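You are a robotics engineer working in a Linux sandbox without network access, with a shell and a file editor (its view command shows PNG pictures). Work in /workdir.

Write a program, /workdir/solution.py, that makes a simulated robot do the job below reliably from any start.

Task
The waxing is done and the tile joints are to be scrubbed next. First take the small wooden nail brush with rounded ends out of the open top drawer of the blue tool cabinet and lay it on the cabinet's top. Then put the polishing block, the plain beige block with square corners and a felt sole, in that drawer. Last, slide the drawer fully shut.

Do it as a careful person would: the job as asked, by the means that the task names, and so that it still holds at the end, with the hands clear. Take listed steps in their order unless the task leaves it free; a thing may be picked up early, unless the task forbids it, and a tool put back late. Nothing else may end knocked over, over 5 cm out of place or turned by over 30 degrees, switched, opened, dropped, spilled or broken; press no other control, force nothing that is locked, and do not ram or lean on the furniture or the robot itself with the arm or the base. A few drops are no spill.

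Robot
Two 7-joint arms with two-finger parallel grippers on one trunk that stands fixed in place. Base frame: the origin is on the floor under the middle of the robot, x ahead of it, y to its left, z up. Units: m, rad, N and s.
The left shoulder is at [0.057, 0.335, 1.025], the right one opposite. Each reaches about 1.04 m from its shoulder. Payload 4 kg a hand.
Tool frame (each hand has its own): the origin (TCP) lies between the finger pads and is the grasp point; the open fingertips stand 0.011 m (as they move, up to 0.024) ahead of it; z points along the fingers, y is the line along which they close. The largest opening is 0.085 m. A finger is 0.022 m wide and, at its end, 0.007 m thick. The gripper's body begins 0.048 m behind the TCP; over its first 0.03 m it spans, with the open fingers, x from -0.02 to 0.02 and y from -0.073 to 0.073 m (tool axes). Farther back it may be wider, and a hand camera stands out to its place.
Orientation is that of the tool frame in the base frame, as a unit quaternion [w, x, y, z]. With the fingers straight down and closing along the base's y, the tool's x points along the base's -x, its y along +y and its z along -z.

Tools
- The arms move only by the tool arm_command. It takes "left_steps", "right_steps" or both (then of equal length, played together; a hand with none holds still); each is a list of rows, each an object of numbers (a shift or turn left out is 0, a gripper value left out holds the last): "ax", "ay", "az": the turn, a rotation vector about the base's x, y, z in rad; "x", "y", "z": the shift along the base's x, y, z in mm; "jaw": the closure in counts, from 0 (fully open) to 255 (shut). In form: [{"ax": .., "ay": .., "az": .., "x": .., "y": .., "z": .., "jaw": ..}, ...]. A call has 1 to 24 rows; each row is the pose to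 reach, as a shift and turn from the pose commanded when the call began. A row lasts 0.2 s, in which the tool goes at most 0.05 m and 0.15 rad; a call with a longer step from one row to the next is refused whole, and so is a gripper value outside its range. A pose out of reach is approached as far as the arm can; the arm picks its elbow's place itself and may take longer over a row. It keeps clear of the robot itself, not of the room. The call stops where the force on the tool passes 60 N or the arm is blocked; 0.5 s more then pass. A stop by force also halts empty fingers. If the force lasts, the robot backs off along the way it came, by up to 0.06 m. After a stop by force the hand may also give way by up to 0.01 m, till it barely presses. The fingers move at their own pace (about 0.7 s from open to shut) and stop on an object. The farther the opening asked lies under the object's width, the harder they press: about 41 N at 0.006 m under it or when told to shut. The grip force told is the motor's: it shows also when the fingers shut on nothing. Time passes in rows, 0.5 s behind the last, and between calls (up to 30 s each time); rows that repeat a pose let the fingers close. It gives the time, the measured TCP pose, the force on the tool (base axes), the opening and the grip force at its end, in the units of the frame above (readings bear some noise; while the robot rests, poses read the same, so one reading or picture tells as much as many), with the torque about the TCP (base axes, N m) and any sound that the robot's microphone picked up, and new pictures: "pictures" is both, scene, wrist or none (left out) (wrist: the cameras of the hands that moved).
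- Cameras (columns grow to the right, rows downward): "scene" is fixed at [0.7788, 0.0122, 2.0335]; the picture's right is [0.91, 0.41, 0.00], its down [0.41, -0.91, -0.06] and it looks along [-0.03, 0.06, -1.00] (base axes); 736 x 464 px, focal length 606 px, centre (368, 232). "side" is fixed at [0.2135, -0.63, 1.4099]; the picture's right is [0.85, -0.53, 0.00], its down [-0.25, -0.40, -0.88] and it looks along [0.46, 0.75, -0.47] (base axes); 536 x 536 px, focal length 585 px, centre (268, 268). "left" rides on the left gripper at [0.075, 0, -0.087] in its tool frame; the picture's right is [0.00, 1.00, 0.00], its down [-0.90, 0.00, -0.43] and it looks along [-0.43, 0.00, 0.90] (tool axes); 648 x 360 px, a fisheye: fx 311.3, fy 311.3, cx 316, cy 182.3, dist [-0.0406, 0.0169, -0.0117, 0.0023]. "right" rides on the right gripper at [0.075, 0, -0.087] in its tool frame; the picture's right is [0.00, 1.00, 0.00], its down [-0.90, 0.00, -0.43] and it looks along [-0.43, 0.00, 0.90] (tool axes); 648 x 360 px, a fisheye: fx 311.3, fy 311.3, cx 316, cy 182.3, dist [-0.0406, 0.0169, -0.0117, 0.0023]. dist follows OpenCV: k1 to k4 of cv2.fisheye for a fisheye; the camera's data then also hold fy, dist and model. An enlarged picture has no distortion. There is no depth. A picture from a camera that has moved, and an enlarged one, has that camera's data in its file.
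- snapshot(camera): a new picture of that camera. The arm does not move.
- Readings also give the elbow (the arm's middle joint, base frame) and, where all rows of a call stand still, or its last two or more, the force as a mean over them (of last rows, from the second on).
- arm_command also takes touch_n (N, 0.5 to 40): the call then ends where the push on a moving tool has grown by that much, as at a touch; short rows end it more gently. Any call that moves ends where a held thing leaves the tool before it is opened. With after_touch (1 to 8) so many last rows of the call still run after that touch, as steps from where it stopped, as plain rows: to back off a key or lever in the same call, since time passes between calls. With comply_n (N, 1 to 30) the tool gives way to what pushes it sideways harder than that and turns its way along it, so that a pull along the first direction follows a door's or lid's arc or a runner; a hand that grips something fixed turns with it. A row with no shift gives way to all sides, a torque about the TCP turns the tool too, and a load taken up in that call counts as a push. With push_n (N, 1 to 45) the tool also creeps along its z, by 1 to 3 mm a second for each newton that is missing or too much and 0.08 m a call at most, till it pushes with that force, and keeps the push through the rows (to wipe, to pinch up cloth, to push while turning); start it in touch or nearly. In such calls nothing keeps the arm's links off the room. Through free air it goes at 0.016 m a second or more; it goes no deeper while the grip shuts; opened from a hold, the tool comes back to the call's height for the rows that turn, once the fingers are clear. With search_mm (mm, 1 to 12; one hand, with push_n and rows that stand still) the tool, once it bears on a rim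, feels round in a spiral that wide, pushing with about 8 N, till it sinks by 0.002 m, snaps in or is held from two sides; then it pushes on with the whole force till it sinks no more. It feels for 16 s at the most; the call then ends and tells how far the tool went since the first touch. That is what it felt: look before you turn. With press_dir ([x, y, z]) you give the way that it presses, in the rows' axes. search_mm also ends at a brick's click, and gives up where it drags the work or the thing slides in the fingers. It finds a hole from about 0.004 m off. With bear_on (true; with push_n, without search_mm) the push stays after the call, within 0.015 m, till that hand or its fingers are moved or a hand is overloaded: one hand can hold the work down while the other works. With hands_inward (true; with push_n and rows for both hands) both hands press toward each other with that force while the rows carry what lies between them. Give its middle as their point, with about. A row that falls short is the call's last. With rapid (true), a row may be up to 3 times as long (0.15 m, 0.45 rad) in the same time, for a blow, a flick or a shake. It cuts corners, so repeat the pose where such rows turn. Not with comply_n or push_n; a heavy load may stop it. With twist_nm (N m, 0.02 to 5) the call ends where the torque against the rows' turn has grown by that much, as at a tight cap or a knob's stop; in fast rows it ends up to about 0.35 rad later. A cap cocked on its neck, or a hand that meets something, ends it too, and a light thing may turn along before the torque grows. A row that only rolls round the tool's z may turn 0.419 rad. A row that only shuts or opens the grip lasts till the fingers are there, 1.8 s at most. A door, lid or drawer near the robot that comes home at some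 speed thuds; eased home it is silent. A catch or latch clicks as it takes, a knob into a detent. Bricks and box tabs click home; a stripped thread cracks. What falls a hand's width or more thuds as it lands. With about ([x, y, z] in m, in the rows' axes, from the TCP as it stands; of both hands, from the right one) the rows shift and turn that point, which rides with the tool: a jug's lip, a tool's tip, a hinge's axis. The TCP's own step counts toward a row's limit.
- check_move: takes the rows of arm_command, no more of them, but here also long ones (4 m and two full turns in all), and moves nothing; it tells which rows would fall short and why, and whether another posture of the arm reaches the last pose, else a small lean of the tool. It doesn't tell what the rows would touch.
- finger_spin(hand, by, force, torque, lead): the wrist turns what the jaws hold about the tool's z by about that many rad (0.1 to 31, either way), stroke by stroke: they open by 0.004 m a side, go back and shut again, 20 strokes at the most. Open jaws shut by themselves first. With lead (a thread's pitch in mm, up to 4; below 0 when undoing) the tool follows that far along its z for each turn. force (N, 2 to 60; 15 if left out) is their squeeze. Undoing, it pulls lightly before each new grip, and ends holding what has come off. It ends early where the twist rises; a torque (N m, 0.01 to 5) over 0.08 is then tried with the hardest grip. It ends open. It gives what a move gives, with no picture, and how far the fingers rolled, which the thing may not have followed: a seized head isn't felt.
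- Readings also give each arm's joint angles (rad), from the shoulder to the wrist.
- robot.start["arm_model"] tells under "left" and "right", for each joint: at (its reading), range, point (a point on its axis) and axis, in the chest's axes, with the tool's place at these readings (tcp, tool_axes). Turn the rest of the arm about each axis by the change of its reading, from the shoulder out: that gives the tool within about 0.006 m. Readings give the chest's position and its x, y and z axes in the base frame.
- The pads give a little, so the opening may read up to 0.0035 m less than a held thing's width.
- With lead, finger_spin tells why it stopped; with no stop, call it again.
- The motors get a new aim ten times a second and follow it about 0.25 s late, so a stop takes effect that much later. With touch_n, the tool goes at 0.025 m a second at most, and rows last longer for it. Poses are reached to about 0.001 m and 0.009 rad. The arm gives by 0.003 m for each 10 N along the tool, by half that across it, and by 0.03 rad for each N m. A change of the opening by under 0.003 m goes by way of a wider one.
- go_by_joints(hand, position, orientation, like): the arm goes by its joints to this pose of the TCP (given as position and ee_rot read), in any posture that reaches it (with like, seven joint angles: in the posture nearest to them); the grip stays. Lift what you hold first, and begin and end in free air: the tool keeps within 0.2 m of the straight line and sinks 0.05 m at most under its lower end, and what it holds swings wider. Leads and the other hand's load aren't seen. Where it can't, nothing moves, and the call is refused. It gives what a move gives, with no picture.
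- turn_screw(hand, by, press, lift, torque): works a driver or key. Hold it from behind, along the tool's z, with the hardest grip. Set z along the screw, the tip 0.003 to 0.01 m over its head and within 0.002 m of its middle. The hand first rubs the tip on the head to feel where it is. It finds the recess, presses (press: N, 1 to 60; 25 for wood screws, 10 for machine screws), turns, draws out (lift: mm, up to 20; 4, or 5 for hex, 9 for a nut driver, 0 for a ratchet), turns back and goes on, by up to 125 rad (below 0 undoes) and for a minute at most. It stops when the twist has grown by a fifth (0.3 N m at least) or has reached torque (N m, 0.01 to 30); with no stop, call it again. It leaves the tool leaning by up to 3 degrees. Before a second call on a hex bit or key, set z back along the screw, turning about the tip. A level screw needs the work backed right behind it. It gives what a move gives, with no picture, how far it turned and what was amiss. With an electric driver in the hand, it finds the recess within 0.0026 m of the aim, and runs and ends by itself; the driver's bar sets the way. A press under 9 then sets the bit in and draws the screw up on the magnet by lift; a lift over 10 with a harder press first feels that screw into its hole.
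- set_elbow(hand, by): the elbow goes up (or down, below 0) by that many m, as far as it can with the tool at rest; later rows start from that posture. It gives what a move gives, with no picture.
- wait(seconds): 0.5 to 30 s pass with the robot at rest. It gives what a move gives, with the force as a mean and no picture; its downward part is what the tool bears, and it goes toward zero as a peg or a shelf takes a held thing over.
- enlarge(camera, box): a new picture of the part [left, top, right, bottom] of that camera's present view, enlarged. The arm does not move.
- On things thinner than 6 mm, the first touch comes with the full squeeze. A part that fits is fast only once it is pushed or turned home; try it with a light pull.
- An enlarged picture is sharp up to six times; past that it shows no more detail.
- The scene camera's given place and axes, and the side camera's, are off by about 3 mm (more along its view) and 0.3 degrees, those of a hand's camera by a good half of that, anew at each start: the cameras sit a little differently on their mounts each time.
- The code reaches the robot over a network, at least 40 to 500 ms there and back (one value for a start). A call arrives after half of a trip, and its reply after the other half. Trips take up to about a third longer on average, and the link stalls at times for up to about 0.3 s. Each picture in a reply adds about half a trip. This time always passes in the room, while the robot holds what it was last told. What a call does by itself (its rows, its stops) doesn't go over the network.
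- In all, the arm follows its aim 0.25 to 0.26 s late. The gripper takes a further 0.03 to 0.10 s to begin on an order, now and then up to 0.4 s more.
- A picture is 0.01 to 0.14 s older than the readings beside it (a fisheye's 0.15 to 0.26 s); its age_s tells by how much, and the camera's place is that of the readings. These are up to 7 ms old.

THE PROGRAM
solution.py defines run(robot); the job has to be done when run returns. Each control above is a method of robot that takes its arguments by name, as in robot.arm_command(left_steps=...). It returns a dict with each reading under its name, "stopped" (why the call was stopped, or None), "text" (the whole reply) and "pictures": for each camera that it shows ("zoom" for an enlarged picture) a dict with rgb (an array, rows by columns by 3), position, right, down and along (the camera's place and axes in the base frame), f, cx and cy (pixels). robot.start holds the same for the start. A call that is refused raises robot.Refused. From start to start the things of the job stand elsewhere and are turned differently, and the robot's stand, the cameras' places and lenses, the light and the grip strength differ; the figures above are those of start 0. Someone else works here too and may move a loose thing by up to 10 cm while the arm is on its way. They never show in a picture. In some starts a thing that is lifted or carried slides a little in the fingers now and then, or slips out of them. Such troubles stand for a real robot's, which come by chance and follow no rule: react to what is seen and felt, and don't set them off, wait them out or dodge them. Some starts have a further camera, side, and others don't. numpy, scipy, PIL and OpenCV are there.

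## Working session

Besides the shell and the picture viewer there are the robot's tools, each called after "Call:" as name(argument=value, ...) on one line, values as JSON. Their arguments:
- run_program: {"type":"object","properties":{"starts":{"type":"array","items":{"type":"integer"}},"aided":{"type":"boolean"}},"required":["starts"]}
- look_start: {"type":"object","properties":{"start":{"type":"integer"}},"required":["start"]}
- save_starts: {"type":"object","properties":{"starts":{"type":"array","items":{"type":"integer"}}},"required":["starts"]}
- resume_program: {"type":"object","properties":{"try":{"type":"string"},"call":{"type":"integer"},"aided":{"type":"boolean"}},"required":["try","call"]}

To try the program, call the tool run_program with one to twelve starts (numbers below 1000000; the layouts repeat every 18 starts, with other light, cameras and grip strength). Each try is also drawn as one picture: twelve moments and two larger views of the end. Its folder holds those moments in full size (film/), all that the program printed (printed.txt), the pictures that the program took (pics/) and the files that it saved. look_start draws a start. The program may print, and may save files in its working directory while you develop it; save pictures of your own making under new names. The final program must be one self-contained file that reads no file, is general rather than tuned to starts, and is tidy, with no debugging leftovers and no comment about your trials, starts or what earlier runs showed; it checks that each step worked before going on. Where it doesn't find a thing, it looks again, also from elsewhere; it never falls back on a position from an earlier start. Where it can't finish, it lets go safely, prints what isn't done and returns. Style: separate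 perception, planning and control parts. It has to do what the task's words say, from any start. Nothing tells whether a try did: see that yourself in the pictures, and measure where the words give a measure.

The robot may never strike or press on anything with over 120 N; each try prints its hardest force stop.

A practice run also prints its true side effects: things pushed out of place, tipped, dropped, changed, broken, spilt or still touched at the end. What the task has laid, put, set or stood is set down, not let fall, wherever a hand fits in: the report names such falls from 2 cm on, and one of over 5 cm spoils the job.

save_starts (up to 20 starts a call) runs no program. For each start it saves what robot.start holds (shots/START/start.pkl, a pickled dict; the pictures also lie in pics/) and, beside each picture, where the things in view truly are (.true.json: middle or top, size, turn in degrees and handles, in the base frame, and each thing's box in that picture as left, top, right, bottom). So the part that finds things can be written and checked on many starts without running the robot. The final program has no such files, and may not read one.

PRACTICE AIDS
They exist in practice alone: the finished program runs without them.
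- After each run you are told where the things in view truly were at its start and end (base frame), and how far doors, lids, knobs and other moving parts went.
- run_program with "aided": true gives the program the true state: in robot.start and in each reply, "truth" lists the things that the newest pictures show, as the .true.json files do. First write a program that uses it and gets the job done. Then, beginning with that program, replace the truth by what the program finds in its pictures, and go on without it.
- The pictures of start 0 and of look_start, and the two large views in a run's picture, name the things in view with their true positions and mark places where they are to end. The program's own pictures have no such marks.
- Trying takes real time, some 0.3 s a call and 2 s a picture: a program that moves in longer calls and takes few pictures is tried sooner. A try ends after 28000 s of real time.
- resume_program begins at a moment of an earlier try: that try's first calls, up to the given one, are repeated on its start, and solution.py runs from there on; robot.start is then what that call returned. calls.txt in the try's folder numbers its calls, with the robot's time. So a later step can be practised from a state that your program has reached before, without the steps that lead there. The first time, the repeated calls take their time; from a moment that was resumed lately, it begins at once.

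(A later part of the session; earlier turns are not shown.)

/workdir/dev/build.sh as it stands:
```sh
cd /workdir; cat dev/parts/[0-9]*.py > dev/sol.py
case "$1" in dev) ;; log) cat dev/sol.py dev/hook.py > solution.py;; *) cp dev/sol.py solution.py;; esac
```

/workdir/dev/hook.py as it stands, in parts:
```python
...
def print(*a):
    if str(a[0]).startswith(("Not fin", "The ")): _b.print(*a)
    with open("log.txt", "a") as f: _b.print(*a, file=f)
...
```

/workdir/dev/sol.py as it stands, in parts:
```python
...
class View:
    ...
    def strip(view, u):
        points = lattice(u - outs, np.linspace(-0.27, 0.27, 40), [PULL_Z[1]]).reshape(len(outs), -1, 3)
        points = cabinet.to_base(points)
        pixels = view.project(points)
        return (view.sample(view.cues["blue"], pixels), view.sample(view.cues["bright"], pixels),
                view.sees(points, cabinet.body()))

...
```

View /workdir/runs/020_start205/film.png

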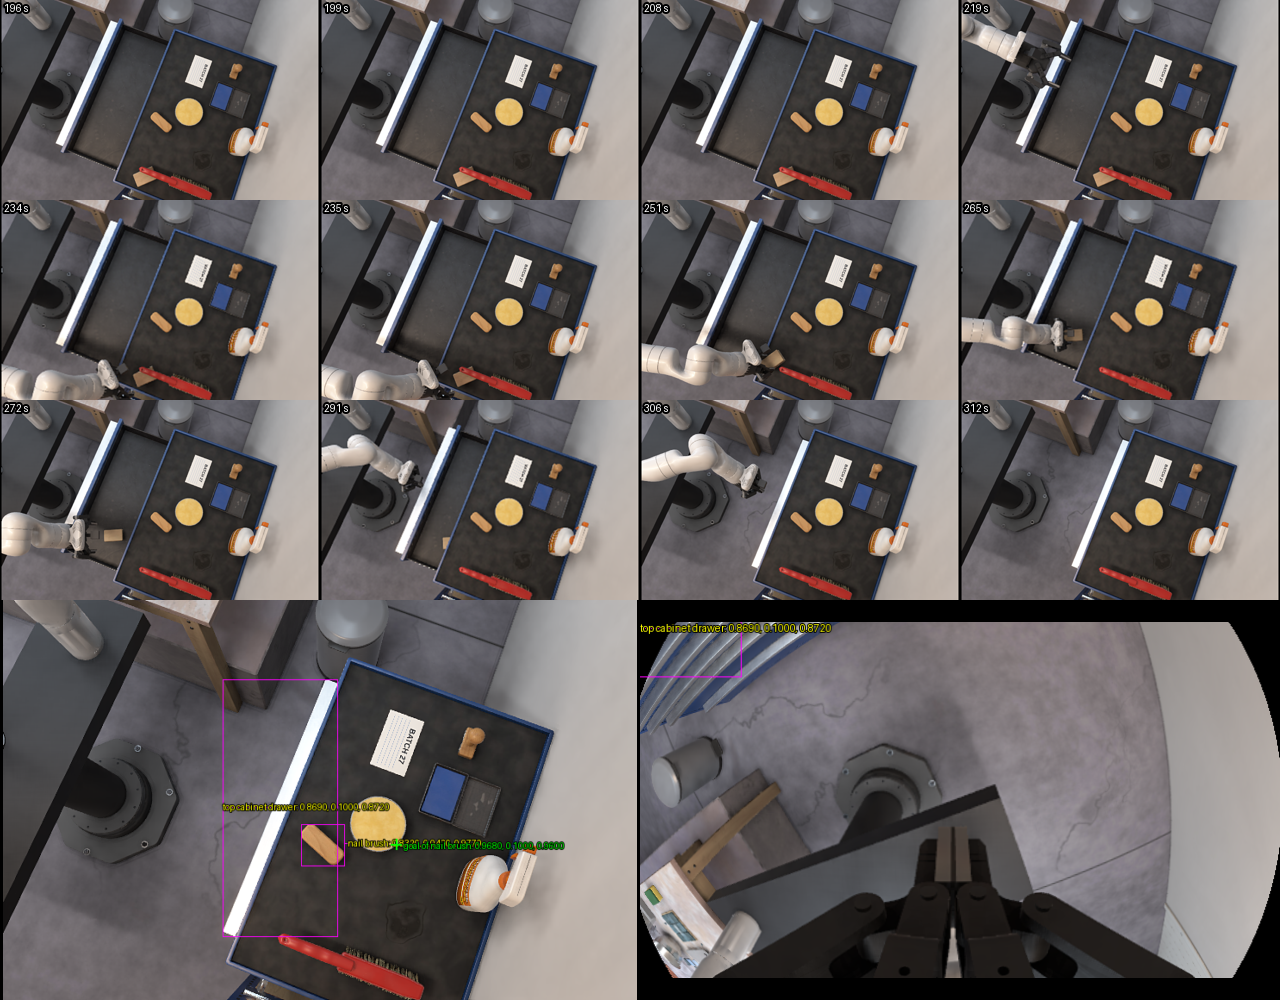

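```bash
cd /workdir; cut -c1-220 runs/020_start205/log.txt; sh dev/build.sh log
```

```text
[202] look1 2.0s ['N0 [-0.136 -0.058  0.96 ] yaw159.3 q1.00 ERR(-2.9,0.8,0.3)', 'P0 [-0.119 -0.275  0.96 ] yaw44.8 q1.00 ERR(-1.6,1.2,0.8)'] {'tin': [-0.048, 0.021, 0], 'hand brush': [-0.008, -0.25, 0], 'card': [-0.066, 
    travel True 1 off [ 0.181 -0.008  0.161  0.008  0.014 -0.002 -0.012] None
[216] look2 2.1s ['N0 [-0.135 -0.059  0.96 ] yaw159.0 q0.96 ERR(-0.9,1.1,-0.0)', 'P0 [-0.118 -0.275  0.96 ] yaw44.8 q0.98 ERR(-0.9,1.9,0.8)'] {'tin': [-0.045, 0.018, 0], 'hand brush': [-0.005, -0.251, 0], 'card': [-0.066
[216] survey Cabinet(x=np.float64(0.9661815722182638), y=np.float64(0.10212378325576242), yaw=np.float64(0.0008166370941823679), out=np.float64(0.24676730774085243)) {'scene': (np.float64(-1.2), np.float64(-0.4), np.floa
[220] look3 0.3s ['N0 [-0.135 -0.059  0.96 ] yaw159.0 q0.97 ERR(-0.9,1.1,0.0)', 'P0 [-0.118 -0.275  0.96 ] yaw44.8 q0.98 ERR(-1.0,2.0,0.8)'] {}
[220] PLAN 4.8s right c5.9 yaw55 sk10 t22 r-18 ah24 z35 o85 SLIDE -> [ 0.637 -0.088  0.888  0.407]
[220] make_room 0s -> False
[236] look4 0.3s ['N0 [-0.136 -0.059  0.96 ] yaw159.2 q1.00 ERR(-1.7,1.3,0.2)', 'P0 [-0.118 -0.275  0.96 ] yaw43.9 q1.00 ERR(-0.7,2.2,-0.1)'] {}
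[241] look5 0.3s ['N0 [-0.136 -0.059  0.96 ] yaw159.2 q1.00 ERR(-1.8,1.4,0.2)', 'P0 [-0.118 -0.275  0.96 ] yaw43.8 q1.00 ERR(-0.4,2.0,-0.2)'] {}
[243] approach 1s -> right c5.9 yaw54 sk10 t22 r-18 ah24 z35 o85 SLIDE -> [ 0.637 -0.088  0.888  0.407]
    feel False miss [-0.203  0.795 -0.333] F[0.2, -0.1, 0.3]  open 0.0853 
    jaws right 0.000 -> 0.0551 F[0.4, 1.5, 4.3] grip 29.2
[248] grasp 0s -> True
    PLAY FAILED miss [-3.584  1.722 -6.175] None open 0.0514 F[0.0, 0.3, -0.2] q[ 0.234  0.703 -0.002  0.995 -0.031  0.953  0.784] {}
[253] look6 0.3s ['N0 [-0.136 -0.059  0.96 ] yaw159.2 q1.00 ERR(-1.7,1.3,0.2)'] {}
    feel True miss [-0.544  0.162 23.872] F[-0.3, -0.3, -0.7] stopped in row 7 (right hand): touch open 0.0514 
    PLAY FAILED miss [0.356 2.962 6.972] None open 0.0506 F[-0.8, 2.1, 7.6] q[ 0.469  0.635  0.117  1.56  -0.154  0.548  0.138] {}
    feel False miss [0.356 2.962 6.972] F[-0.8, 2.1, 7.6]  open 0.0506 
    jaws right 0.085 -> 0.0853 F[0.4, 0.2, -0.6] grip 0.0
    PLAY FAILED miss [-0.744 -2.538 -6.328] None open 0.0853 F[0.0, 0.4, 0.3] q[ 0.469  0.606  0.129  1.522 -0.141  0.635  0.126] {}
[272] set_down 0s -> True
[272] carry 0s -> True
[273] look7 0.3s ['N0 [-0.136 -0.059  0.96 ] yaw159.2 q1.00 ERR(-1.7,1.3,0.2)', 'P0 [-0.311 -0.177  0.852] yaw24.6 q1.00 ERR(-0.4,1.3,-0.4)'] {}
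    jaws right 0.000 -> 0.0 F[1.1, -0.7, -0.7] grip 24.5
    feel False miss [-0.265 -0.366 -0.712] F[-0.3, 0.3, -0.3]  open 0.0 
    feel True miss [-6.032 -0.698 -0.712] F[-0.4, -1.1, -0.6] stopped in row 23 (right hand): touch open 0.0 click
    drawer (0.0, np.float64(0.04011559933423996))
[307] shut_drawer 0s -> None
    travel True 1 off [ 0.141 -0.01   0.131  0.007  0.007 -0.004 -0.009] None
```

Call:
run_program(starts=[207,208,209,210,211,212,213,214,215,199], aided=true)

```text
start 207: the program ran to its end; ended at 254 s after 139 calls; force stops 0; side effects: none; picture: runs/021_start207/film.png
truly, at the start (base frame, m): nail brush middle [0.517, -0.057, 0.869], turned 5.0 degrees; cabinet top top [0.918, 0.1, 0.96], turned -90.0 degrees; felt polishing block middle [0.732, 0.112, 0.976], turned 98.0 degrees; top cabinet drawer inside top [0.659, 0.1, 0.852], turned -90.0 degrees; top cabinet drawer middle [0.569, 0.1, 0.872], slid to 0.25 (shut 0.0, open 0.375)
truly, at the end (base frame, m): nail brush middle [0.771, -0.035, 0.977], turned 23.0 degrees; cabinet top top [0.918, 0.1, 0.96], turned -90.0 degrees; felt polishing block middle [0.799, 0.007, 0.868], turned -34.0 degrees; top cabinet drawer middle [0.819, 0.1, 0.872], slid to -0.0 (shut 0.0, open 0.375)
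truly, parts that move: top cabinet drawer slides from 0 (shut) to 375 (open) mm: 250 at the start, -0 to 250 on the way, -0 at the end; second cabinet drawer slides from 0 (shut) to 375 (open) mm: 0 at the start, 0 to 0 on the way, 0 at the end; third cabinet drawer slides from 0 (shut) to 375 (open) mm: 0 at the start, 0 to 0 on the way, 0 at the end; degreaser bottle trigger turns from 0 (shut) to 20 (open) degrees: -0 at the start, -0 to -0 on the way, -0 at the end; fourth cabinet drawer slides from 0 (shut) to 375 (open) mm: 0 at the start, 0 to 0 on the way, 0 at the end

start 208: the program ran to its end; ended at 183 s after 100 calls; force stops 0; side effects: none; picture: runs/021_start208/film.png
truly, at the start (base frame, m): nail brush middle [0.462, -0.003, 0.869], turned -122.0 degrees; cabinet top top [0.861, -0.154, 0.96], turned -135.0 degrees; felt polishing block middle [0.618, -0.141, 0.976], turned -161.0 degrees; top cabinet drawer inside top [0.678, 0.029, 0.852], turned -135.0 degrees; top cabinet drawer middle [0.615, 0.092, 0.872], slid to 0.25 (shut 0.0, open 0.375)
truly, at the end (base frame, m): nail brush middle [0.746, -0.233, 0.977], turned -171.0 degrees; cabinet top top [0.861, -0.154, 0.96], turned -135.0 degrees; felt polishing block middle [0.686, -0.213, 0.868], turned -147.0 degrees; top cabinet drawer middle [0.791, -0.084, 0.872], slid to -0.0 (shut 0.0, open 0.375)
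truly, parts that move: top cabinet drawer slides from 0 (shut) to 375 (open) mm: 250 at the start, -0 to 250 on the way, -0 at the end; second cabinet drawer slides from 0 (shut) to 375 (open) mm: 0 at the start, 0 to 0 on the way, 0 at the end; third cabinet drawer slides from 0 (shut) to 375 (open) mm: 0 at the start, 0 to 0 on the way, 0 at the end; fourth cabinet drawer slides from 0 (shut) to 375 (open) mm: 0 at the start, 0 to 0 on the way, 0 at the end; degreaser bottle trigger turns from 0 (shut) to 20 (open) degrees: -0 at the start, -0 to -0 on the way, -0 at the end

start 209: the program ran to its end; ended at 202 s after 104 calls; force stops 0; side effects: none; picture: runs/021_start209/film.png
truly, at the start (base frame, m): nail brush middle [0.576, 0.027, 0.869], turned -122.0 degrees; cabinet top top [0.918, 0.15, 0.96], turned -90.0 degrees; felt polishing block middle [0.87, -0.012, 0.976], turned 3.0 degrees; top cabinet drawer inside top [0.659, 0.15, 0.852], turned -90.0 degrees; top cabinet drawer middle [0.569, 0.15, 0.872], slid to 0.25 (shut 0.0, open 0.375); batch card middle [0.79, 0.273, 0.96], turned -90.0 degrees
truly, at the end (base frame, m): nail brush middle [0.784, 0.402, 0.977], turned -175.0 degrees; cabinet top top [0.918, 0.15, 0.96], turned -90.0 degrees; felt polishing block middle [0.863, -0.065, 0.868], turned -36.0 degrees; top cabinet drawer middle [0.819, 0.15, 0.872], slid to -0.0 (shut 0.0, open 0.375)
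truly, parts that move: top cabinet drawer slides from 0 (shut) to 375 (open) mm: 250 at the start, -0 to 250 on the way, -0 at the end; second cabinet drawer slides from 0 (shut) to 375 (open) mm: 0 at the start, 0 to 0 on the way, 0 at the end; third cabinet drawer slides from 0 (shut) to 375 (open) mm: 0 at the start, 0 to 0 on the way, 0 at the end; fourth cabinet drawer slides from 0 (shut) to 375 (open) mm: 0 at the start, 0 to 0 on the way, 0 at the end; degreaser bottle trigger turns from 0 (shut) to 20 (open) degrees: -0 at the start, -0 to -0 on the way, -0 at the end

start 210: the program ran to its end; ended at 253 s after 132 calls; force stops 0; side effects: none; picture: runs/021_start210/film.png
truly, at the start (base frame, m): nail brush middle [0.652, 0.26, 0.869], turned 100.0 degrees; cabinet top top [0.968, 0.15, 0.96], turned -90.0 degrees; felt polishing block middle [0.888, -0.021, 0.976], turned -84.0 degrees; top cabinet drawer inside top [0.709, 0.15, 0.852], turned -90.0 degrees; top cabinet drawer middle [0.619, 0.15, 0.872], slid to 0.25 (shut 0.0, open 0.375)
truly, at the end (base frame, m): nail brush middle [0.938, 0.121, 0.977], turned -14.0 degrees; cabinet top top [0.968, 0.15, 0.96], turned -90.0 degrees; felt polishing block middle [1.029, -0.037, 0.868], turned -31.0 degrees; top cabinet drawer middle [0.869, 0.15, 0.872], slid to -0.0 (shut 0.0, open 0.375)
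truly, parts that move: top cabinet drawer slides from 0 (shut) to 375 (open) mm: 250 at the start, -0 to 358 on the way, -0 at the end; degreaser bottle trigger turns from 0 (shut) to 20 (open) degrees: -0 at the start, -0 to -0 on the way, -0 at the end; second cabinet drawer slides from 0 (shut) to 375 (open) mm: 0 at the start, 0 to 0 on the way, 0 at the end; third cabinet drawer slides from 0 (shut) to 375 (open) mm: 0 at the start, 0 to 0 on the way, 0 at the end; fourth cabinet drawer slides from 0 (shut) to 375 (open) mm: 0 at the start, 0 to 0 on the way, 0 at the end

start 211: the program ran to its end; ended at 167 s after 104 calls; force stops 0; side effects: none; picture: runs/021_start211/film.png
truly, at the start (base frame, m): nail brush middle [0.598, -0.01, 0.869], turned 119.0 degrees; cabinet top top [0.918, 0.15, 0.96], turned -90.0 degrees; felt polishing block middle [0.732, 0.086, 0.976], turned -75.0 degrees; top cabinet drawer inside top [0.659, 0.15, 0.852], turned -90.0 degrees; top cabinet drawer middle [0.569, 0.15, 0.872], slid to 0.25 (shut 0.0, open 0.375)
truly, at the end (base frame, m): nail brush middle [0.832, 0.001, 0.977], turned 156.0 degrees; cabinet top top [0.918, 0.15, 0.96], turned -90.0 degrees; felt polishing block middle [0.867, 0.055, 0.868], turned -27.0 degrees; top cabinet drawer middle [0.819, 0.15, 0.872], slid to -0.0 (shut 0.0, open 0.375)
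truly, parts that move: top cabinet drawer slides from 0 (shut) to 375 (open) mm: 250 at the start, -0 to 250 on the way, -0 at the end; fourth cabinet drawer slides from 0 (shut) to 375 (open) mm: 0 at the start, 0 to 0 on the way, 0 at the end; degreaser bottle trigger turns from 0 (shut) to 20 (open) degrees: -0 at the start, -0 to -0 on the way, -0 at the end; second cabinet drawer slides from 0 (shut) to 375 (open) mm: 0 at the start, 0 to 0 on the way, 0 at the end; third cabinet drawer slides from 0 (shut) to 375 (open) mm: 0 at the start, 0 to 0 on the way, 0 at the end

start 212: the program ran to its end; ended at 213 s after 120 calls; force stops 0; side effects: none; picture: runs/021_start212/film.png
truly, at the start (base frame, m): nail brush middle [0.618, 0.302, 0.869], turned -35.0 degrees; cabinet top top [0.918, 0.1, 0.96], turned -90.0 degrees; felt polishing block middle [0.944, 0.019, 0.976], turned -177.0 degrees; top cabinet drawer inside top [0.659, 0.1, 0.852], turned -90.0 degrees; top cabinet drawer middle [0.569, 0.1, 0.872], slid to 0.25 (shut 0.0, open 0.375)
truly, at the end (base frame, m): nail brush middle [0.771, -0.064, 0.977], turned -29.0 degrees; cabinet top top [0.918, 0.1, 0.96], turned -90.0 degrees; felt polishing block middle [0.825, 0.114, 0.868], turned -98.0 degrees; top cabinet drawer middle [0.819, 0.1, 0.872], slid to -0.0 (shut 0.0, open 0.375)
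truly, parts that move: top cabinet drawer slides from 0 (shut) to 375 (open) mm: 250 at the start, -0 to 250 on the way, -0 at the end; second cabinet drawer slides from 0 (shut) to 375 (open) mm: 0 at the start, 0 to 0 on the way, 0 at the end; third cabinet drawer slides from 0 (shut) to 375 (open) mm: 0 at the start, 0 to 0 on the way, 0 at the end; fourth cabinet drawer slides from 0 (shut) to 375 (open) mm: 0 at the start, 0 to 0 on the way, 0 at the end; degreaser bottle trigger turns from 0 (shut) to 20 (open) degrees: -0 at the start, -0 to -0 on the way, -0 at the end

start 213: the program ran to its end; ended at 206 s after 126 calls; force stops 0; side effects: none; picture: runs/021_start213/film.png
truly, at the start (base frame, m): nail brush middle [0.335, 0.529, 0.869], turned 97.0 degrees; cabinet top top [0.649, 0.72, 0.96], turned -45.0 degrees; felt polishing block middle [0.732, 0.578, 0.976], turned -130.0 degrees; top cabinet drawer inside top [0.466, 0.537, 0.852], turned -45.0 degrees; top cabinet drawer middle [0.402, 0.473, 0.872], slid to 0.25 (shut 0.0, open 0.375); paste wax tin middle [0.602, 0.614, 0.974], turned 45.0 degrees; batch card middle [0.461, 0.727, 0.96], turned -45.0 degrees
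truly, at the end (base frame, m): nail brush middle [0.365, 0.815, 0.977], turned 57.0 degrees; cabinet top top [0.649, 0.72, 0.96], turned -45.0 degrees; felt polishing block middle [0.726, 0.56, 0.868], turned -175.0 degrees; top cabinet drawer middle [0.579, 0.65, 0.872], slid to -0.0 (shut 0.0, open 0.375)
truly, parts that move: top cabinet drawer slides from 0 (shut) to 375 (open) mm: 250 at the start, -0 to 250 on the way, -0 at the end; second cabinet drawer slides from 0 (shut) to 375 (open) mm: 0 at the start, 0 to 0 on the way, 0 at the end; third cabinet drawer slides from 0 (shut) to 375 (open) mm: 0 at the start, 0 to 0 on the way, 0 at the end; fourth cabinet drawer slides from 0 (shut) to 375 (open) mm: 0 at the start, 0 to 0 on the way, 0 at the end; degreaser bottle trigger turns from 0 (shut) to 20 (open) degrees: -0 at the start, -0 to -0 on the way, -0 at the end

start 214: the program ran to its end; ended at 221 s after 123 calls; force stops 0; side effects: none; picture: runs/021_start214/film.png
truly, at the start (base frame, m): nail brush middle [0.65, 0.017, 0.869], turned -23.0 degrees; cabinet top top [0.918, 0.15, 0.96], turned -90.0 degrees; felt polishing block middle [0.915, -0.012, 0.976], turned 110.0 degrees; top cabinet drawer inside top [0.659, 0.15, 0.852], turned -90.0 degrees; top cabinet drawer middle [0.569, 0.15, 0.872], slid to 0.25 (shut 0.0, open 0.375)
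truly, at the end (base frame, m): nail brush middle [0.866, 0.138, 0.978], turned -34.0 degrees; cabinet top top [0.918, 0.15, 0.96], turned -90.0 degrees; felt polishing block middle [0.959, 0.021, 0.976], turned 130.0 degrees; top cabinet drawer inside top [0.659, 0.15, 0.852], turned -90.0 degrees; top cabinet drawer middle [0.569, 0.15, 0.872], slid to 0.25 (shut 0.0, open 0.375)
truly, parts that move: top cabinet drawer slides from 0 (shut) to 375 (open) mm: 250 at the start, 250 to 250 on the way, 250 at the end; degreaser bottle trigger turns from 0 (shut) to 20 (open) degrees: -0 at the start, -0 to -0 on the way, -0 at the end; second cabinet drawer slides from 0 (shut) to 375 (open) mm: 0 at the start, 0 to 0 on the way, 0 at the end
Not finished, as no safe way was found to move the polishing block: the polishing block is not in the drawer; the drawer is not shut.

start 215: the program ran to its end; ended at 186 s after 98 calls; force stops 0; side effects: none; picture: runs/021_start215/film.png
truly, at the start (base frame, m): nail brush middle [0.485, -0.438, 0.869], turned 129.0 degrees; cabinet top top [0.5, -0.718, 0.96], turned 180.0 degrees; felt polishing block middle [0.339, -0.878, 0.976], turned -152.0 degrees; top cabinet drawer inside top [0.5, -0.459, 0.852], turned -180.0 degrees; top cabinet drawer middle [0.5, -0.369, 0.872], slid to 0.25 (shut 0.0, open 0.375); hand brush middle [0.25, -0.71, 0.999], turned -90.0 degrees; paste wax tin middle [0.52, -0.671, 0.974], turned -90.0 degrees
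truly, at the end (base frame, m): nail brush middle [0.412, -0.571, 0.977], turned 147.0 degrees; cabinet top top [0.5, -0.718, 0.96], turned 180.0 degrees; felt polishing block middle [0.364, -0.645, 0.868], turned -11.0 degrees; top cabinet drawer middle [0.5, -0.619, 0.872], slid to -0.0 (shut 0.0, open 0.375); hand brush middle [0.25, -0.71, 0.999], turned -90.0 degrees
truly, parts that move: top cabinet drawer slides from 0 (shut) to 375 (open) mm: 250 at the start, -0 to 250 on the way, -0 at the end; second cabinet drawer slides from 0 (shut) to 375 (open) mm: 0 at the start, 0 to 0 on the way, 0 at the end; third cabinet drawer slides from 0 (shut) to 375 (open) mm: 0 at the start, 0 to 0 on the way, 0 at the end; fourth cabinet drawer slides from 0 (shut) to 375 (open) mm: 0 at the start, 0 to 0 on the way, 0 at the end; degreaser bottle trigger turns from 0 (shut) to 20 (open) degrees: -0 at the start, -0 to -0 on the way, -0 at the end

start 199: the program ran to its end; ended at 205 s after 105 calls; force stops 0; side effects: none; picture: runs/021_start199/film.png
truly, at the start (base frame, m): nail brush middle [0.585, 0.279, 0.869], turned 142.0 degrees; cabinet top top [0.918, 0.15, 0.96], turned -90.0 degrees; felt polishing block middle [0.903, 0.04, 0.976], turned 64.0 degrees; top cabinet drawer inside top [0.659, 0.15, 0.852], turned -90.0 degrees; top cabinet drawer middle [0.569, 0.15, 0.872], slid to 0.25 (shut 0.0, open 0.375); batch card middle [0.79, 0.384, 0.96], turned -90.0 degrees
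truly, at the end (base frame, m): nail brush middle [0.761, 0.076, 0.977], turned 114.0 degrees; cabinet top top [0.918, 0.15, 0.96], turned -90.0 degrees; felt polishing block middle [0.876, 0.107, 0.868], turned 38.0 degrees; top cabinet drawer middle [0.819, 0.15, 0.872], slid to -0.0 (shut 0.0, open 0.375)
truly, parts that move: top cabinet drawer slides from 0 (shut) to 375 (open) mm: 250 at the start, -0 to 250 on the way, -0 at the end; second cabinet drawer slides from 0 (shut) to 375 (open) mm: 0 at the start, 0 to 0 on the way, 0 at the end; third cabinet drawer slides from 0 (shut) to 375 (open) mm: 0 at the start, 0 to 0 on the way, 0 at the end; fourth cabinet drawer slides from 0 (shut) to 375 (open) mm: 0 at the start, 0 to 0 on the way, 0 at the end; degreaser bottle trigger turns from 0 (shut) to 20 (open) degrees: -0 at the start, -0 to -0 on the way, -0 at the end
```

```bash
cd /workdir; cut -c1-330 runs/021_start214/log.txt
```

```text
[3] look1 2.7s ['N0 [-0.269 -0.135  0.852] yaw156.0 q1.00 ERR(-6.3,-1.6,-1.0)', 'P0 [-0.002 -0.164  0.96 ] yaw109.1 q0.94 ERR(-4.4,-2.0,-0.9)'] {'tin': [-0.165, 0.018, 0], 'hand brush': [-0.005, -0.254, 0], 'card': [-0.18, 0.201, 91], 'ink pad': [-0.06, 0.123, 88], 'bottle': [0.054, -0.02, -93], 'stamp': [-0.045, 0.252, 92]}
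    travel True 1 off [ 0.166 -0.002  0.147  0.001  0.016  0.005 -0.014] None
[36] look2 2.7s ['N0 [-0.269 -0.134  0.852] yaw157.0 q1.00 ERR(0.6,0.6,-0.0)', 'P0 [-0.002 -0.162  0.96 ] yaw109.7 q0.97 ERR(2.1,2.7,-0.3)'] {'tin': [-0.165, 0.021, 0], 'hand brush': [-0.006, -0.252, 0], 'card': [-0.18, 0.201, 91], 'ink pad': [-0.063, 0.129, 88], 'bottle': [0.054, -0.021, 88], 'stamp': [-0.048, 0.249, 92]}
[36] survey Cabinet(x=np.float64(0.9182681436146259), y=np.float64(0.15320043257954824), yaw=np.float64(0.006966419625632337), out=np.float64(0.2488124548280284)) {'scene': (np.float64(-5.5), np.float64(-3.3), np.float64(2.7)), 'side': (np.float64(0.0), np.float64(0.0), np.float64(4.6))}
[41] look3 0.3s ['N0 [-0.268 -0.135  0.852] yaw158.1 q1.00 ERR(1.1,-0.3,1.1)', 'P0 [-0.002 -0.162  0.96 ] yaw109.7 q0.96 ERR(2.1,2.7,-0.3)'] {}
[41] PLAN 6.2s left c1.9 yaw-32 sk-10 t38 r0 ah5 z29 o71 -> [ 0.863  0.141  0.989 -0.589]
    jaws left 0.071 -> 0.0705 F[0.4, 0.3, -0.2] grip 0.2
[65] look4 0.3s ['N0 [-0.268 -0.134  0.852] yaw157.7 q1.00 ERR(1.1,0.2,0.7)', 'P0 [-0.002 -0.163  0.96 ] yaw109.7 q0.91 ERR(2.1,2.5,-0.3)'] {}
[70] look5 0.2s ['N0 [-0.268 -0.133  0.852] yaw156.7 q1.00 ERR(1.1,1.5,-0.3)', 'P0 [-0.002 -0.163  0.96 ] yaw109.7 q0.96 ERR(2.1,2.5,-0.3)'] {}
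[72] approach 1s -> left c1.9 yaw-33 sk-10 t38 r0 ah5 z29 o71 -> [ 0.863  0.141  0.989 -0.589]
    feel False miss [0.711 0.497 1.291] F[0.2, 0.3, 0.8]  open 0.0705 
    jaws left 0.000 -> 0.0361 F[-0.6, 1.4, 0.3] grip 24.1
[76] grasp 0s -> True
[79] look6 0.2s ['P0 [-0.002 -0.163  0.96 ] yaw109.7 q0.93 ERR(2.0,2.6,-0.3)'] {}
    PLAY FAILED miss [-0.224  0.378 -0.709] stopped in row 1 (left hand): the held thing left the tool; the commanded pose is now the measured one open 0.0 F[0.0, 0.8, -0.1] q[ 0.354  0.581 -0.138  1.747 -0.038  0.176  0.173] {}
    jaws left 0.085 -> 0.0853 F[-0.5, -0.4, -0.5] grip 0.1
[84] carry 0s -> False
[85] look7 2.3s ['N1 [-0.293 -0.135  0.852] yaw146.2 q0.99 ERR(0.6,0.6,0.2) z0.87 tilt90', 'P0 [-0.002 -0.163  0.96 ] yaw109.7 q0.94 ERR(2.1,2.5,-0.3)'] {}
[85] PLAN 4.0s left c1.8 yaw-34 sk-0 t38 r0 ah5 z29 o69 -> [ 0.863  0.141  0.989 -0.589]
    jaws left 0.069 -> 0.0683 F[-0.4, 0.7, 0.2] grip 0.1
[96] look8 0.3s ['N1 [-0.293 -0.135  0.852] yaw146.0 q1.00 ERR(0.5,0.5,-0.0) z0.87 tilt90', 'P0 [-0.002 -0.163  0.96 ] yaw109.7 q0.96 ERR(2.1,2.5,-0.3)'] {}
[102] look9 0.3s ['N1 [-0.292 -0.133  0.852] yaw145.8 q0.96 ERR(0.9,1.7,-0.2) z0.87 tilt90', 'P0 [-0.002 -0.163  0.96 ] yaw109.7 q0.93 ERR(2.0,2.5,-0.3)'] {}
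[103] approach 1s -> left c1.8 yaw-34 sk-0 t38 r0 ah5 z29 o69 -> [ 0.863  0.141  0.989 -0.589]
    feel False miss [ 0.575 -0.101 -0.085] F[0.1, -0.7, 0.3]  open 0.0683 
    jaws left 0.000 -> 0.0339 F[0.5, -0.2, -0.4] grip 24.9
[107] grasp 0s -> True
[110] look10 0.2s ['P0 [-0.002 -0.163  0.96 ] yaw109.8 q0.94 ERR(2.0,2.5,-0.2)'] {}
    feel True miss [-0.424 -0.15  11.915] F[-0.3, -0.6, 0.9] stopped in row 14 (left hand): touch open 0.0339 
    jaws left 0.069 -> 0.0691 F[-0.4, 0.5, 0.4] grip 0.1
[126] set_down 0s -> True
[126] carry 0s -> True
[128] look11 0.3s ['N1 [-0.05  -0.012  0.96 ] yaw-35.6 q0.92 ERR(2.1,2.8,-1.6) z0.978 tilt90', 'P0 [-0.003 -0.163  0.96 ] yaw109.7 q0.99 ERR(1.5,2.3,-0.3)'] {}
[130] look12 0.3s ['N1 [-0.051 -0.014  0.96 ] yaw-33.3 q0.93 ERR(1.4,1.3,0.7) z0.978 tilt90', 'P0 [-0.003 -0.163  0.96 ] yaw109.7 q0.99 ERR(1.5,2.4,-0.3)'] {}
[130] PLAN 1.7s left c3.2 yaw140 sk30 t-53 r-9 ah-6 z49 o85 -> [0.539 0.216 0.901 1.053]
    jaws left 0.085 -> 0.0852 F[0.0, 0.6, -1.0] grip 0.1
[145] look13 0.3s ['N1 [-0.051 -0.014  0.96 ] yaw-33.0 q1.00 ERR(1.6,1.0,1.0) z0.978 tilt90', 'P0 [-0.002 -0.163  0.96 ] yaw109.6 q0.97 ERR(2.1,1.9,-0.4)'] {}
[150] look14 0.3s ['N1 [-0.051 -0.014  0.96 ] yaw-32.7 q1.00 ERR(1.6,1.2,1.3) z0.978 tilt90', 'P0 [-0.003 -0.165  0.96 ] yaw109.7 q0.90 ERR(1.1,-0.2,-0.3)'] {}
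[151] approach 1s -> left c3.2 yaw140 sk30 t-53 r-9 ah-6 z49 o85 -> [0.539 0.216 0.901 1.053]
    feel False miss [ 0.119 -0.15   1.66 ] F[-0.4, -0.5, -0.4]  open 0.0847 
    jaws left 0.000 -> 0.0 F[-0.7, -1.4, 3.0] grip 15.2
    jaws left 0.085 -> 0.0851 F[-0.7, -0.1, -0.3] grip 0.1
[162] grasp 0s -> False
[163] look15 0.7s ['N1 [-0.051 -0.014  0.96 ] yaw-33.3 q1.00 ERR(1.6,1.1,0.7) z0.978 tilt90', 'P0 [ 0.029 -0.137  0.96 ] yaw123.1 q0.99 ERR(1.8,2.2,0.1)'] {}
[163] PLAN 0.7s NONE
[163] make_room 0s -> False
    jaws left 0.000 -> 0.0 F[-0.6, 0.0, -0.3] grip 20.5
[189] look16 0.3s ['N1 [-0.051 -0.014  0.96 ] yaw-32.6 q1.00 ERR(1.3,0.8,1.4) z0.978 tilt90', 'P0 [ 0.028 -0.137  0.96 ] yaw122.9 q1.00 ERR(1.3,2.8,-0.1)'] {}
    feel False miss [-0.332  0.381  1.474] F[-0.2, 0.4, 0.7]  open 0.0 
    feel False miss [ 1.1   -0.317 -1.026] F[0.0, -0.2, 1.0]  open 0.0 
    jaws left 0.085 -> 0.0854 F[0.0, 0.0, 0.1] grip 0.0
[203] nudge 13s -> True
[204] look17 0.5s ['N1 [-0.051 -0.014  0.96 ] yaw-32.5 q1.00 ERR(1.4,0.8,1.5) z0.978 tilt90', 'P0 [ 0.041 -0.13   0.96 ] yaw130.5 q0.99 ERR(1.6,2.4,0.5)'] {}
[204] PLAN 0.7s NONE
[204] make_room 0s -> False
[204] nudge 5s -> False
[212] look18 0.5s ['N1 [-0.051 -0.014  0.96 ] yaw-32.4 q1.00 ERR(1.5,0.8,1.6) z0.978 tilt90', 'P0 [ 0.041 -0.131  0.96 ] yaw131.2 q0.99 ERR(1.3,1.9,1.2)'] {}
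Not finished, as no safe way was found to move the polishing block: the polishing block is not in the drawer; the drawer is not shut.
```

View /workdir/runs/021_start214/film.png

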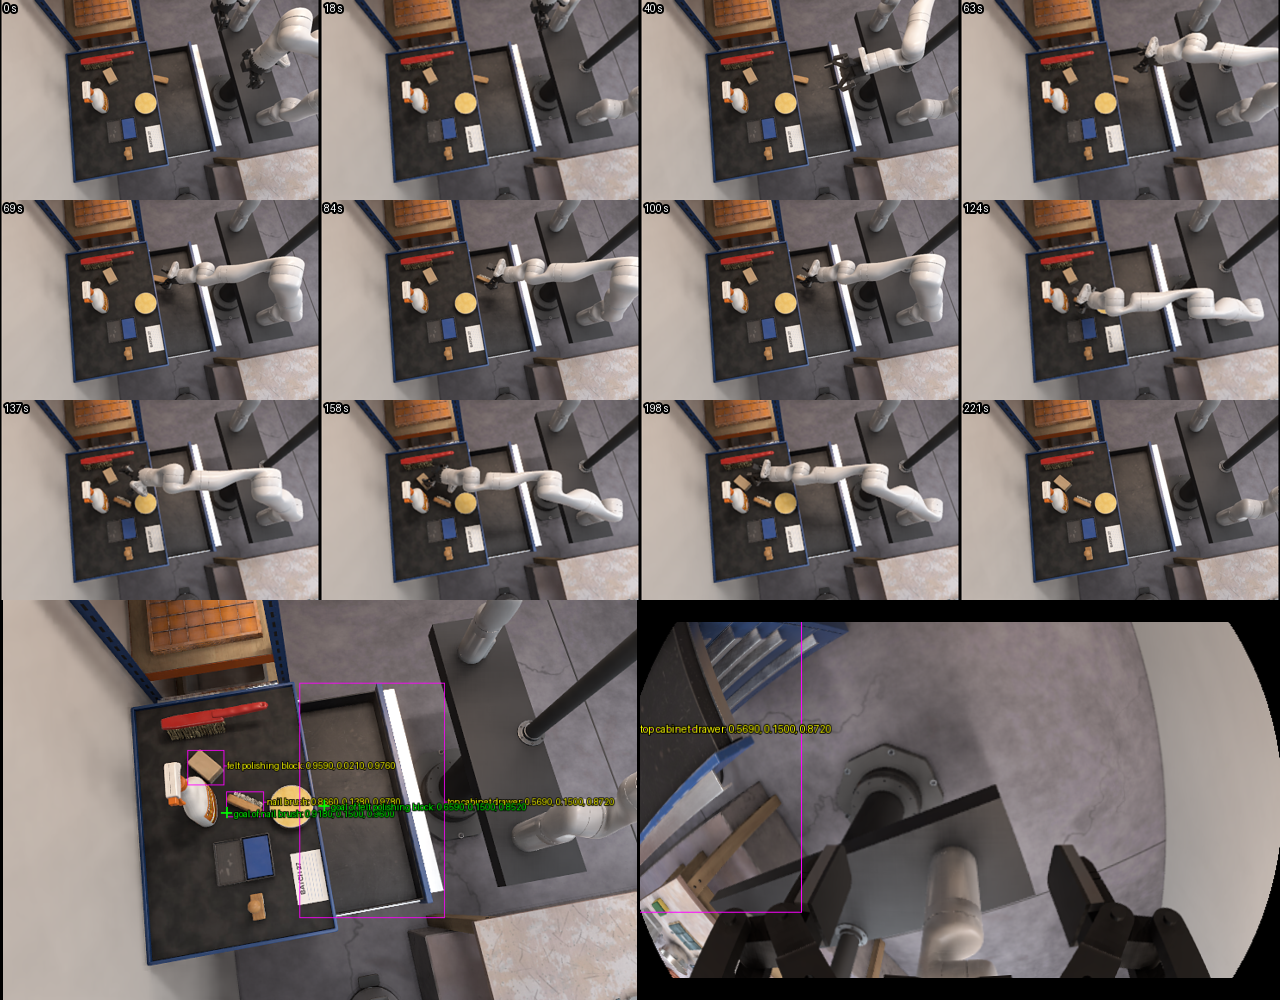

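```bash
cd /workdir; python - <<'E'
import glob,re
rows=[]
for f in sorted(glob.glob('runs/0*/log.txt')):
    L=open(f).read().splitlines(); ap=None; who=None
    for i,l in enumerate(L):
        if ' approach ' in l and 'None' not in l: ap=l.split('->')[1].strip(); 
        if ' grasp ' in l and ap:
            j=[x for x in L[max(0,i-4):i] if 'jaws' in x and '0.000 ->' in x]
            w=j[0].split('->')[1].split()[0] if j else '-'
            nxt=[x for x in L[i:] if ' carry ' in x][:1]
            m=re.search(r'sk(-?\d+) t(-?\d+) r(-?\d+) ah(-?\d+) z(\d+)',ap)
            if m:
                sk,t,r,ah,z=map(int,m.groups())
                if abs(sk)>=20 or abs(r)>=18 or z>=38 or 'False' in l: print(f[5:17],ap[:60],l.split('->')[1],w,nxt[0].split('->')[1] if nxt and 'True' in l else '')
            ap=None
E
ls runs/021_start214/pics | tr '\n' ' '; cat dev/looks.py
```

```text
009_start2/l right c3.0 yaw131 sk-20 t45 r-9 ah19 z31 o71  True 0.0372  False
009_start3/l left c2.2 yaw63 sk-20 t53 r-9 ah20 z29 o71  True 0.037  True
009_start5/l right c2.7 yaw22 sk-30 t53 r0 ah6 z36 o85  True 0.0505  True
009_start6/l left c7.0 yaw-18 sk-20 t53 r-18 ah6 z33 o75  True 0.0549  True
009_start7/l right c3.0 yaw62 sk10 t22 r-18 ah3 z35 o85  True 0.0547  True
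009_start9/l right c1.8 yaw5 sk0 t22 r0 ah3 z40 o61  True 0.0362  True
009_start9/l left c1.5 yaw-72 sk10 t38 r0 ah5 z38 o85  True 0.0499  True
010_start4/l left c1.1 yaw-18 sk-20 t30 r0 ah4 z38 o85  True 0.05 
010_start4/l left c0.7 yaw69 sk-20 t30 r0 ah4 z27 o85  True 0.0502 
010_start4/l left c1.2 yaw132 sk20 t15 r9 ah13 z49 o67  True 0.0318 
010_start6/l left c3.6 yaw-26 sk-30 t45 r-9 ah17 z30 o85  True 0.0501 
013_start1/l left c1.7 yaw-20 sk20 t45 r0 ah6 z28 o71  True 0.0361  True
013_start2/l right c2.3 yaw131 sk-20 t45 r0 ah19 z28 o71  True 0.0362  True
013_start3/l left c2.3 yaw52 sk-30 t45 r-9 ah6 z31 o71  True 0.0365  True
014_start1/l right c2.4 yaw34 sk-30 t53 r0 ah6 z36 o85  True 0.0503  False
014_start2/l right c2.0 yaw131 sk-20 t53 r0 ah20 z26 o71  True 0.0357  True
014_start3/l left c2.3 yaw52 sk-30 t45 r-9 ah6 z31 o71  True 0.0368  True
014_start8/l right c1.2 yaw47 sk-20 t30 r-9 ah4 z32 o85  True 0.054  True
015_start10/ right c0.9 yaw40 sk-20 t15 r0 ah2 z29 o71  True 0.0356  True
015_start11/ left c1.9 yaw-27 sk-30 t45 r0 ah6 z37 o85  True 0.0498  True
015_start12/ left c5.3 yaw-29 sk30 t60 r18 ah18 z32 o85  True 0.0556 
015_start13/ left c1.7 yaw94 sk-10 t-53 r0 ah-6 z49 o85  True 0.0508  True
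015_start14/ left c1.1 yaw-35 sk0 t38 r0 ah5 z40 o61  True 0.0361  False
015_start16/ left c3.2 yaw-39 sk-20 t38 r-9 ah5 z32 o71  True 0.0372  True
016_start12/ left c2.4 yaw-54 sk30 t53 r9 ah18 z29 o85  True 0.0505  True
016_start16/ left c3.5 yaw140 sk30 t-53 r-9 ah-6 z38 o85  True 0.0539  False
017_start198 left c1.5 yaw-27 sk-10 t15 r0 ah15 z41 o71  True 0.0361  True
017_start198 right c2.3 yaw46 sk-30 t38 r-9 ah5 z31 o85  True 0.0539  True
017_start199 left c2.1 yaw-28 sk10 t38 r0 ah5 z40 o71  True 0.0361  True
017_start199 right c2.7 yaw44 sk-20 t53 r-9 ah6 z29 o85  True 0.05  True
017_start200 right c2.0 yaw131 sk-20 t53 r0 ah20 z26 o71  True 0.036  True
017_start201 left c1.7 yaw63 sk-20 t53 r-9 ah20 z29 o71  True 0.0372  True
017_start202 left c0.8 yaw2 sk-0 t38 r0 ah5 z38 o75  True 0.05  True
017_start203 right c2.8 yaw32 sk-20 t53 r0 ah6 z36 o85  True 0.05  True
017_start204 left c3.2 yaw-25 sk-30 t53 r-9 ah18 z29 o85  True 0.05  True
017_start206 right c1.2 yaw47 sk-20 t30 r-9 ah4 z32 o85  True 0.0497  True
019_start10/ right c3.0 yaw-142 sk20 t0 r9 ah21 z30 o85 SLIDE  True 0.0521  True
020_start205 right c5.9 yaw54 sk10 t22 r-18 ah24 z35 o85 SLIDE  True 0.0551  True
021_start199 right c2.4 yaw35 sk-30 t53 r0 ah6 z36 o85  True 0.0499  True
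021_start207 right c2.2 yaw5 sk0 t22 r0 ah3 z41 o61  True 0.0359  True
021_start207 left c1.8 yaw88 sk-10 t-53 r-9 ah-6 z49 o85  True 0.0514  False
021_start208 right c1.6 yaw29 sk10 t15 r0 ah2 z38 o85  True 0.0503  True
021_start209 left c2.3 yaw-27 sk-30 t45 r0 ah6 z37 o85  True 0.0498  True
021_start210 left c2.3 yaw-54 sk30 t53 r9 ah18 z29 o85  True 0.0499  True
021_start211 left c1.5 yaw-56 sk20 t38 r0 ah5 z38 o85  True 0.0506  True
021_start212 left c1.3 yaw-35 sk0 t38 r0 ah5 z40 o61  True 0.0361  True
021_start212 left c1.9 yaw-187 sk-10 t-53 r9 ah-18 z38 o85  True 0.0534  False
021_start212 left c1.5 yaw-190 sk0 t-53 r0 ah-18 z38 o85  True 0.0499  True
021_start214 left c3.2 yaw140 sk30 t-53 r-9 ah-6 z49 o85  False 0.0 
000_left.json 000_left.png 000_right.json 000_right.png 000_scene.json 000_scene.png 000_side.json 000_side.png 001_scene.json 001_scene.png 002_side.json 002_side.png 004_left.json 004_left.png 006_right.json 006_right.png 015_scene.json 015_scene.png 016_side.json 016_side.png 022_right.json 022_right.png 023_scene.json 023_scene.png 025_right.json 025_right.png 036_scene.json 036_scene.png 038_left.json 038_left.png 042_scene.json 042_scene.png 044_left.json 044_left.png 050_scene.json 050_scene.png 052_left.json 052_left.png 057_scene.json 057_scene.png 059_left.json 059_left.png 063_scene.json 063_scene.png 065_left.json 065_left.png 068_scene.json 068_scene.png 070_left.json 070_left.png 076_scene.json 076_scene.png 078_left.json 078_left.png 089_scene.json 089_scene.png 091_left.json 091_left.png 092_scene.json 092_scene.png 094_left.json 094_left.png 099_scene.json 099_scene.png 101_left.json 101_left.png 104_scene.json 104_scene.png 106_left.json 106_left.png 115_scene.json 115_scene.png 117_left.json 117_left.png 122_scene.json 122_scene.png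 124_left.json 124_left.png 133_scene.json 133_scene.png 135_left.json 135_left.png 136_scene.json 136_scene.png 138_left.json 138_left.png from t_perc import *
import os
_OV={}
def cam_of(V,d): return ('left' if np.linalg.norm(V.eye-d['reading']['left_position'])<.15 else 'right') if V.fisheye else V.rgb.shape[1]
def tint_for(run,n,V,sc,d):
    if n<2: return None
    if run not in _OV:
        T={}; ov=None
        for k in range(2,min(nlooks(run),16)+1):
            e=pickle.load(open(f'/workdir/runs/{run}/look{k:02d}.pkl','rb')); s2=S.Scene(S.Cabinet(*e['cab']),e['clutter'])
            vs=[S.View(dict(p,rgb=cv2.imdecode(p['rgb'],1)),b) for p,b in e['views']]
            if ov is None: ov=[v for v in vs if not v.fisheye][0]; ov.balance(s2.cabinet)
            for v in vs: c=cam_of(v,e); T[c]=max(v.tint_beside(ov,s2),T.get(c,(-1,None)),key=lambda x:x[0])
        _OV[run]=T,ov
    T,ov=_OV[run]
    return T.get(cam_of(V,d),V.tint_beside(ov,sc))[1]
def getlook(run,n):
    d=pickle.load(open(f'/workdir/runs/{run}/look{n:02d}.pkl','rb'))
    th={n:S.Thing(S.RESTS[n][0 if isinstance(t[0],str) else t[0]],*t[1:]) for n,t in d['things'].items()}
    for nm,rv in d.get("turns",{}).items(): th[nm]=S.replace(th[nm],rest=S.Rest(th[nm].rest.build,S.Rotation.from_rotvec(rv)))
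    sc=S.Scene(S.Cabinet(*d['cab']),d['clutter'],th); views=[]
    for p,b in d['views']:
        p=dict(p,rgb=cv2.imdecode(p['rgb'],1)); V=S.View(p,b); V.balance(sc.cabinet,tint_for(run,n,V,sc,d)); V.bgr=p['rgb'][:,:,::-1].copy(); views.append(V)
    return sc,views,d
def ri(t): return int(np.argmin([abs(r.up[2]-t.rest.up[2])+abs(r.size[2]-t.rest.size[2])*50 for r in S.RESTS[t.name]]))
def nlooks(run): return len(glob.glob(f'/workdir/runs/{run}/look*.pkl'))
def shown(V,boxes=(),mask=True):
    im=V.bgr.copy()
    if mask: im[V.clear<.5]=(im[V.clear<.5]*[1,.6,1]+[25,0,25]).clip(0,255)
    for b in boxes: draw(im,V,b)
    return im
if __name__=='__main__':
    ims=[]
    for n in sys.argv[2:]:
        sc,views,d=getlook(sys.argv[1],int(n))
        for V in views:
            im=shown(V,sc.loose()); cv2.putText(im,n,(5,20),0,.7,(0,255,255),2); ims.append(im)
    tile(ims,2,'dev/m0.png')
```

```bash
cd /workdir; python - <<'E'
import cv2,numpy as np
r='runs/021_start214/pics/'
ims=[cv2.imread(r+n) for n in ('101_left.png','106_left.png','117_left.png')]
s=[cv2.resize(cv2.imread(r+n)[60:240,130:454],None,fx=2,fy=2,interpolation=cv2.INTER_CUBIC) for n in ('104_scene.png',)]
cv2.imwrite('dev/m0.png',np.vstack([np.hstack(ims[:2]),np.hstack([ims[2],s[0]])]))
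E
sed -n 104,116p runs/021_start214/calls.txt | cut -c1-200
```

```text
104 187.3 s arm_command
105 187.4 s snapshot
106 188.8 s wait
107 189.0 s snapshot
108 190.8 s arm_command
109 193.7 s arm_command
110 197.2 s arm_command
111 198.5 s arm_command
112 199.7 s arm_command
113 201.2 s arm_command
114 202.9 s arm_command
115 203.1 s snapshot
116 204.4 s wait
```

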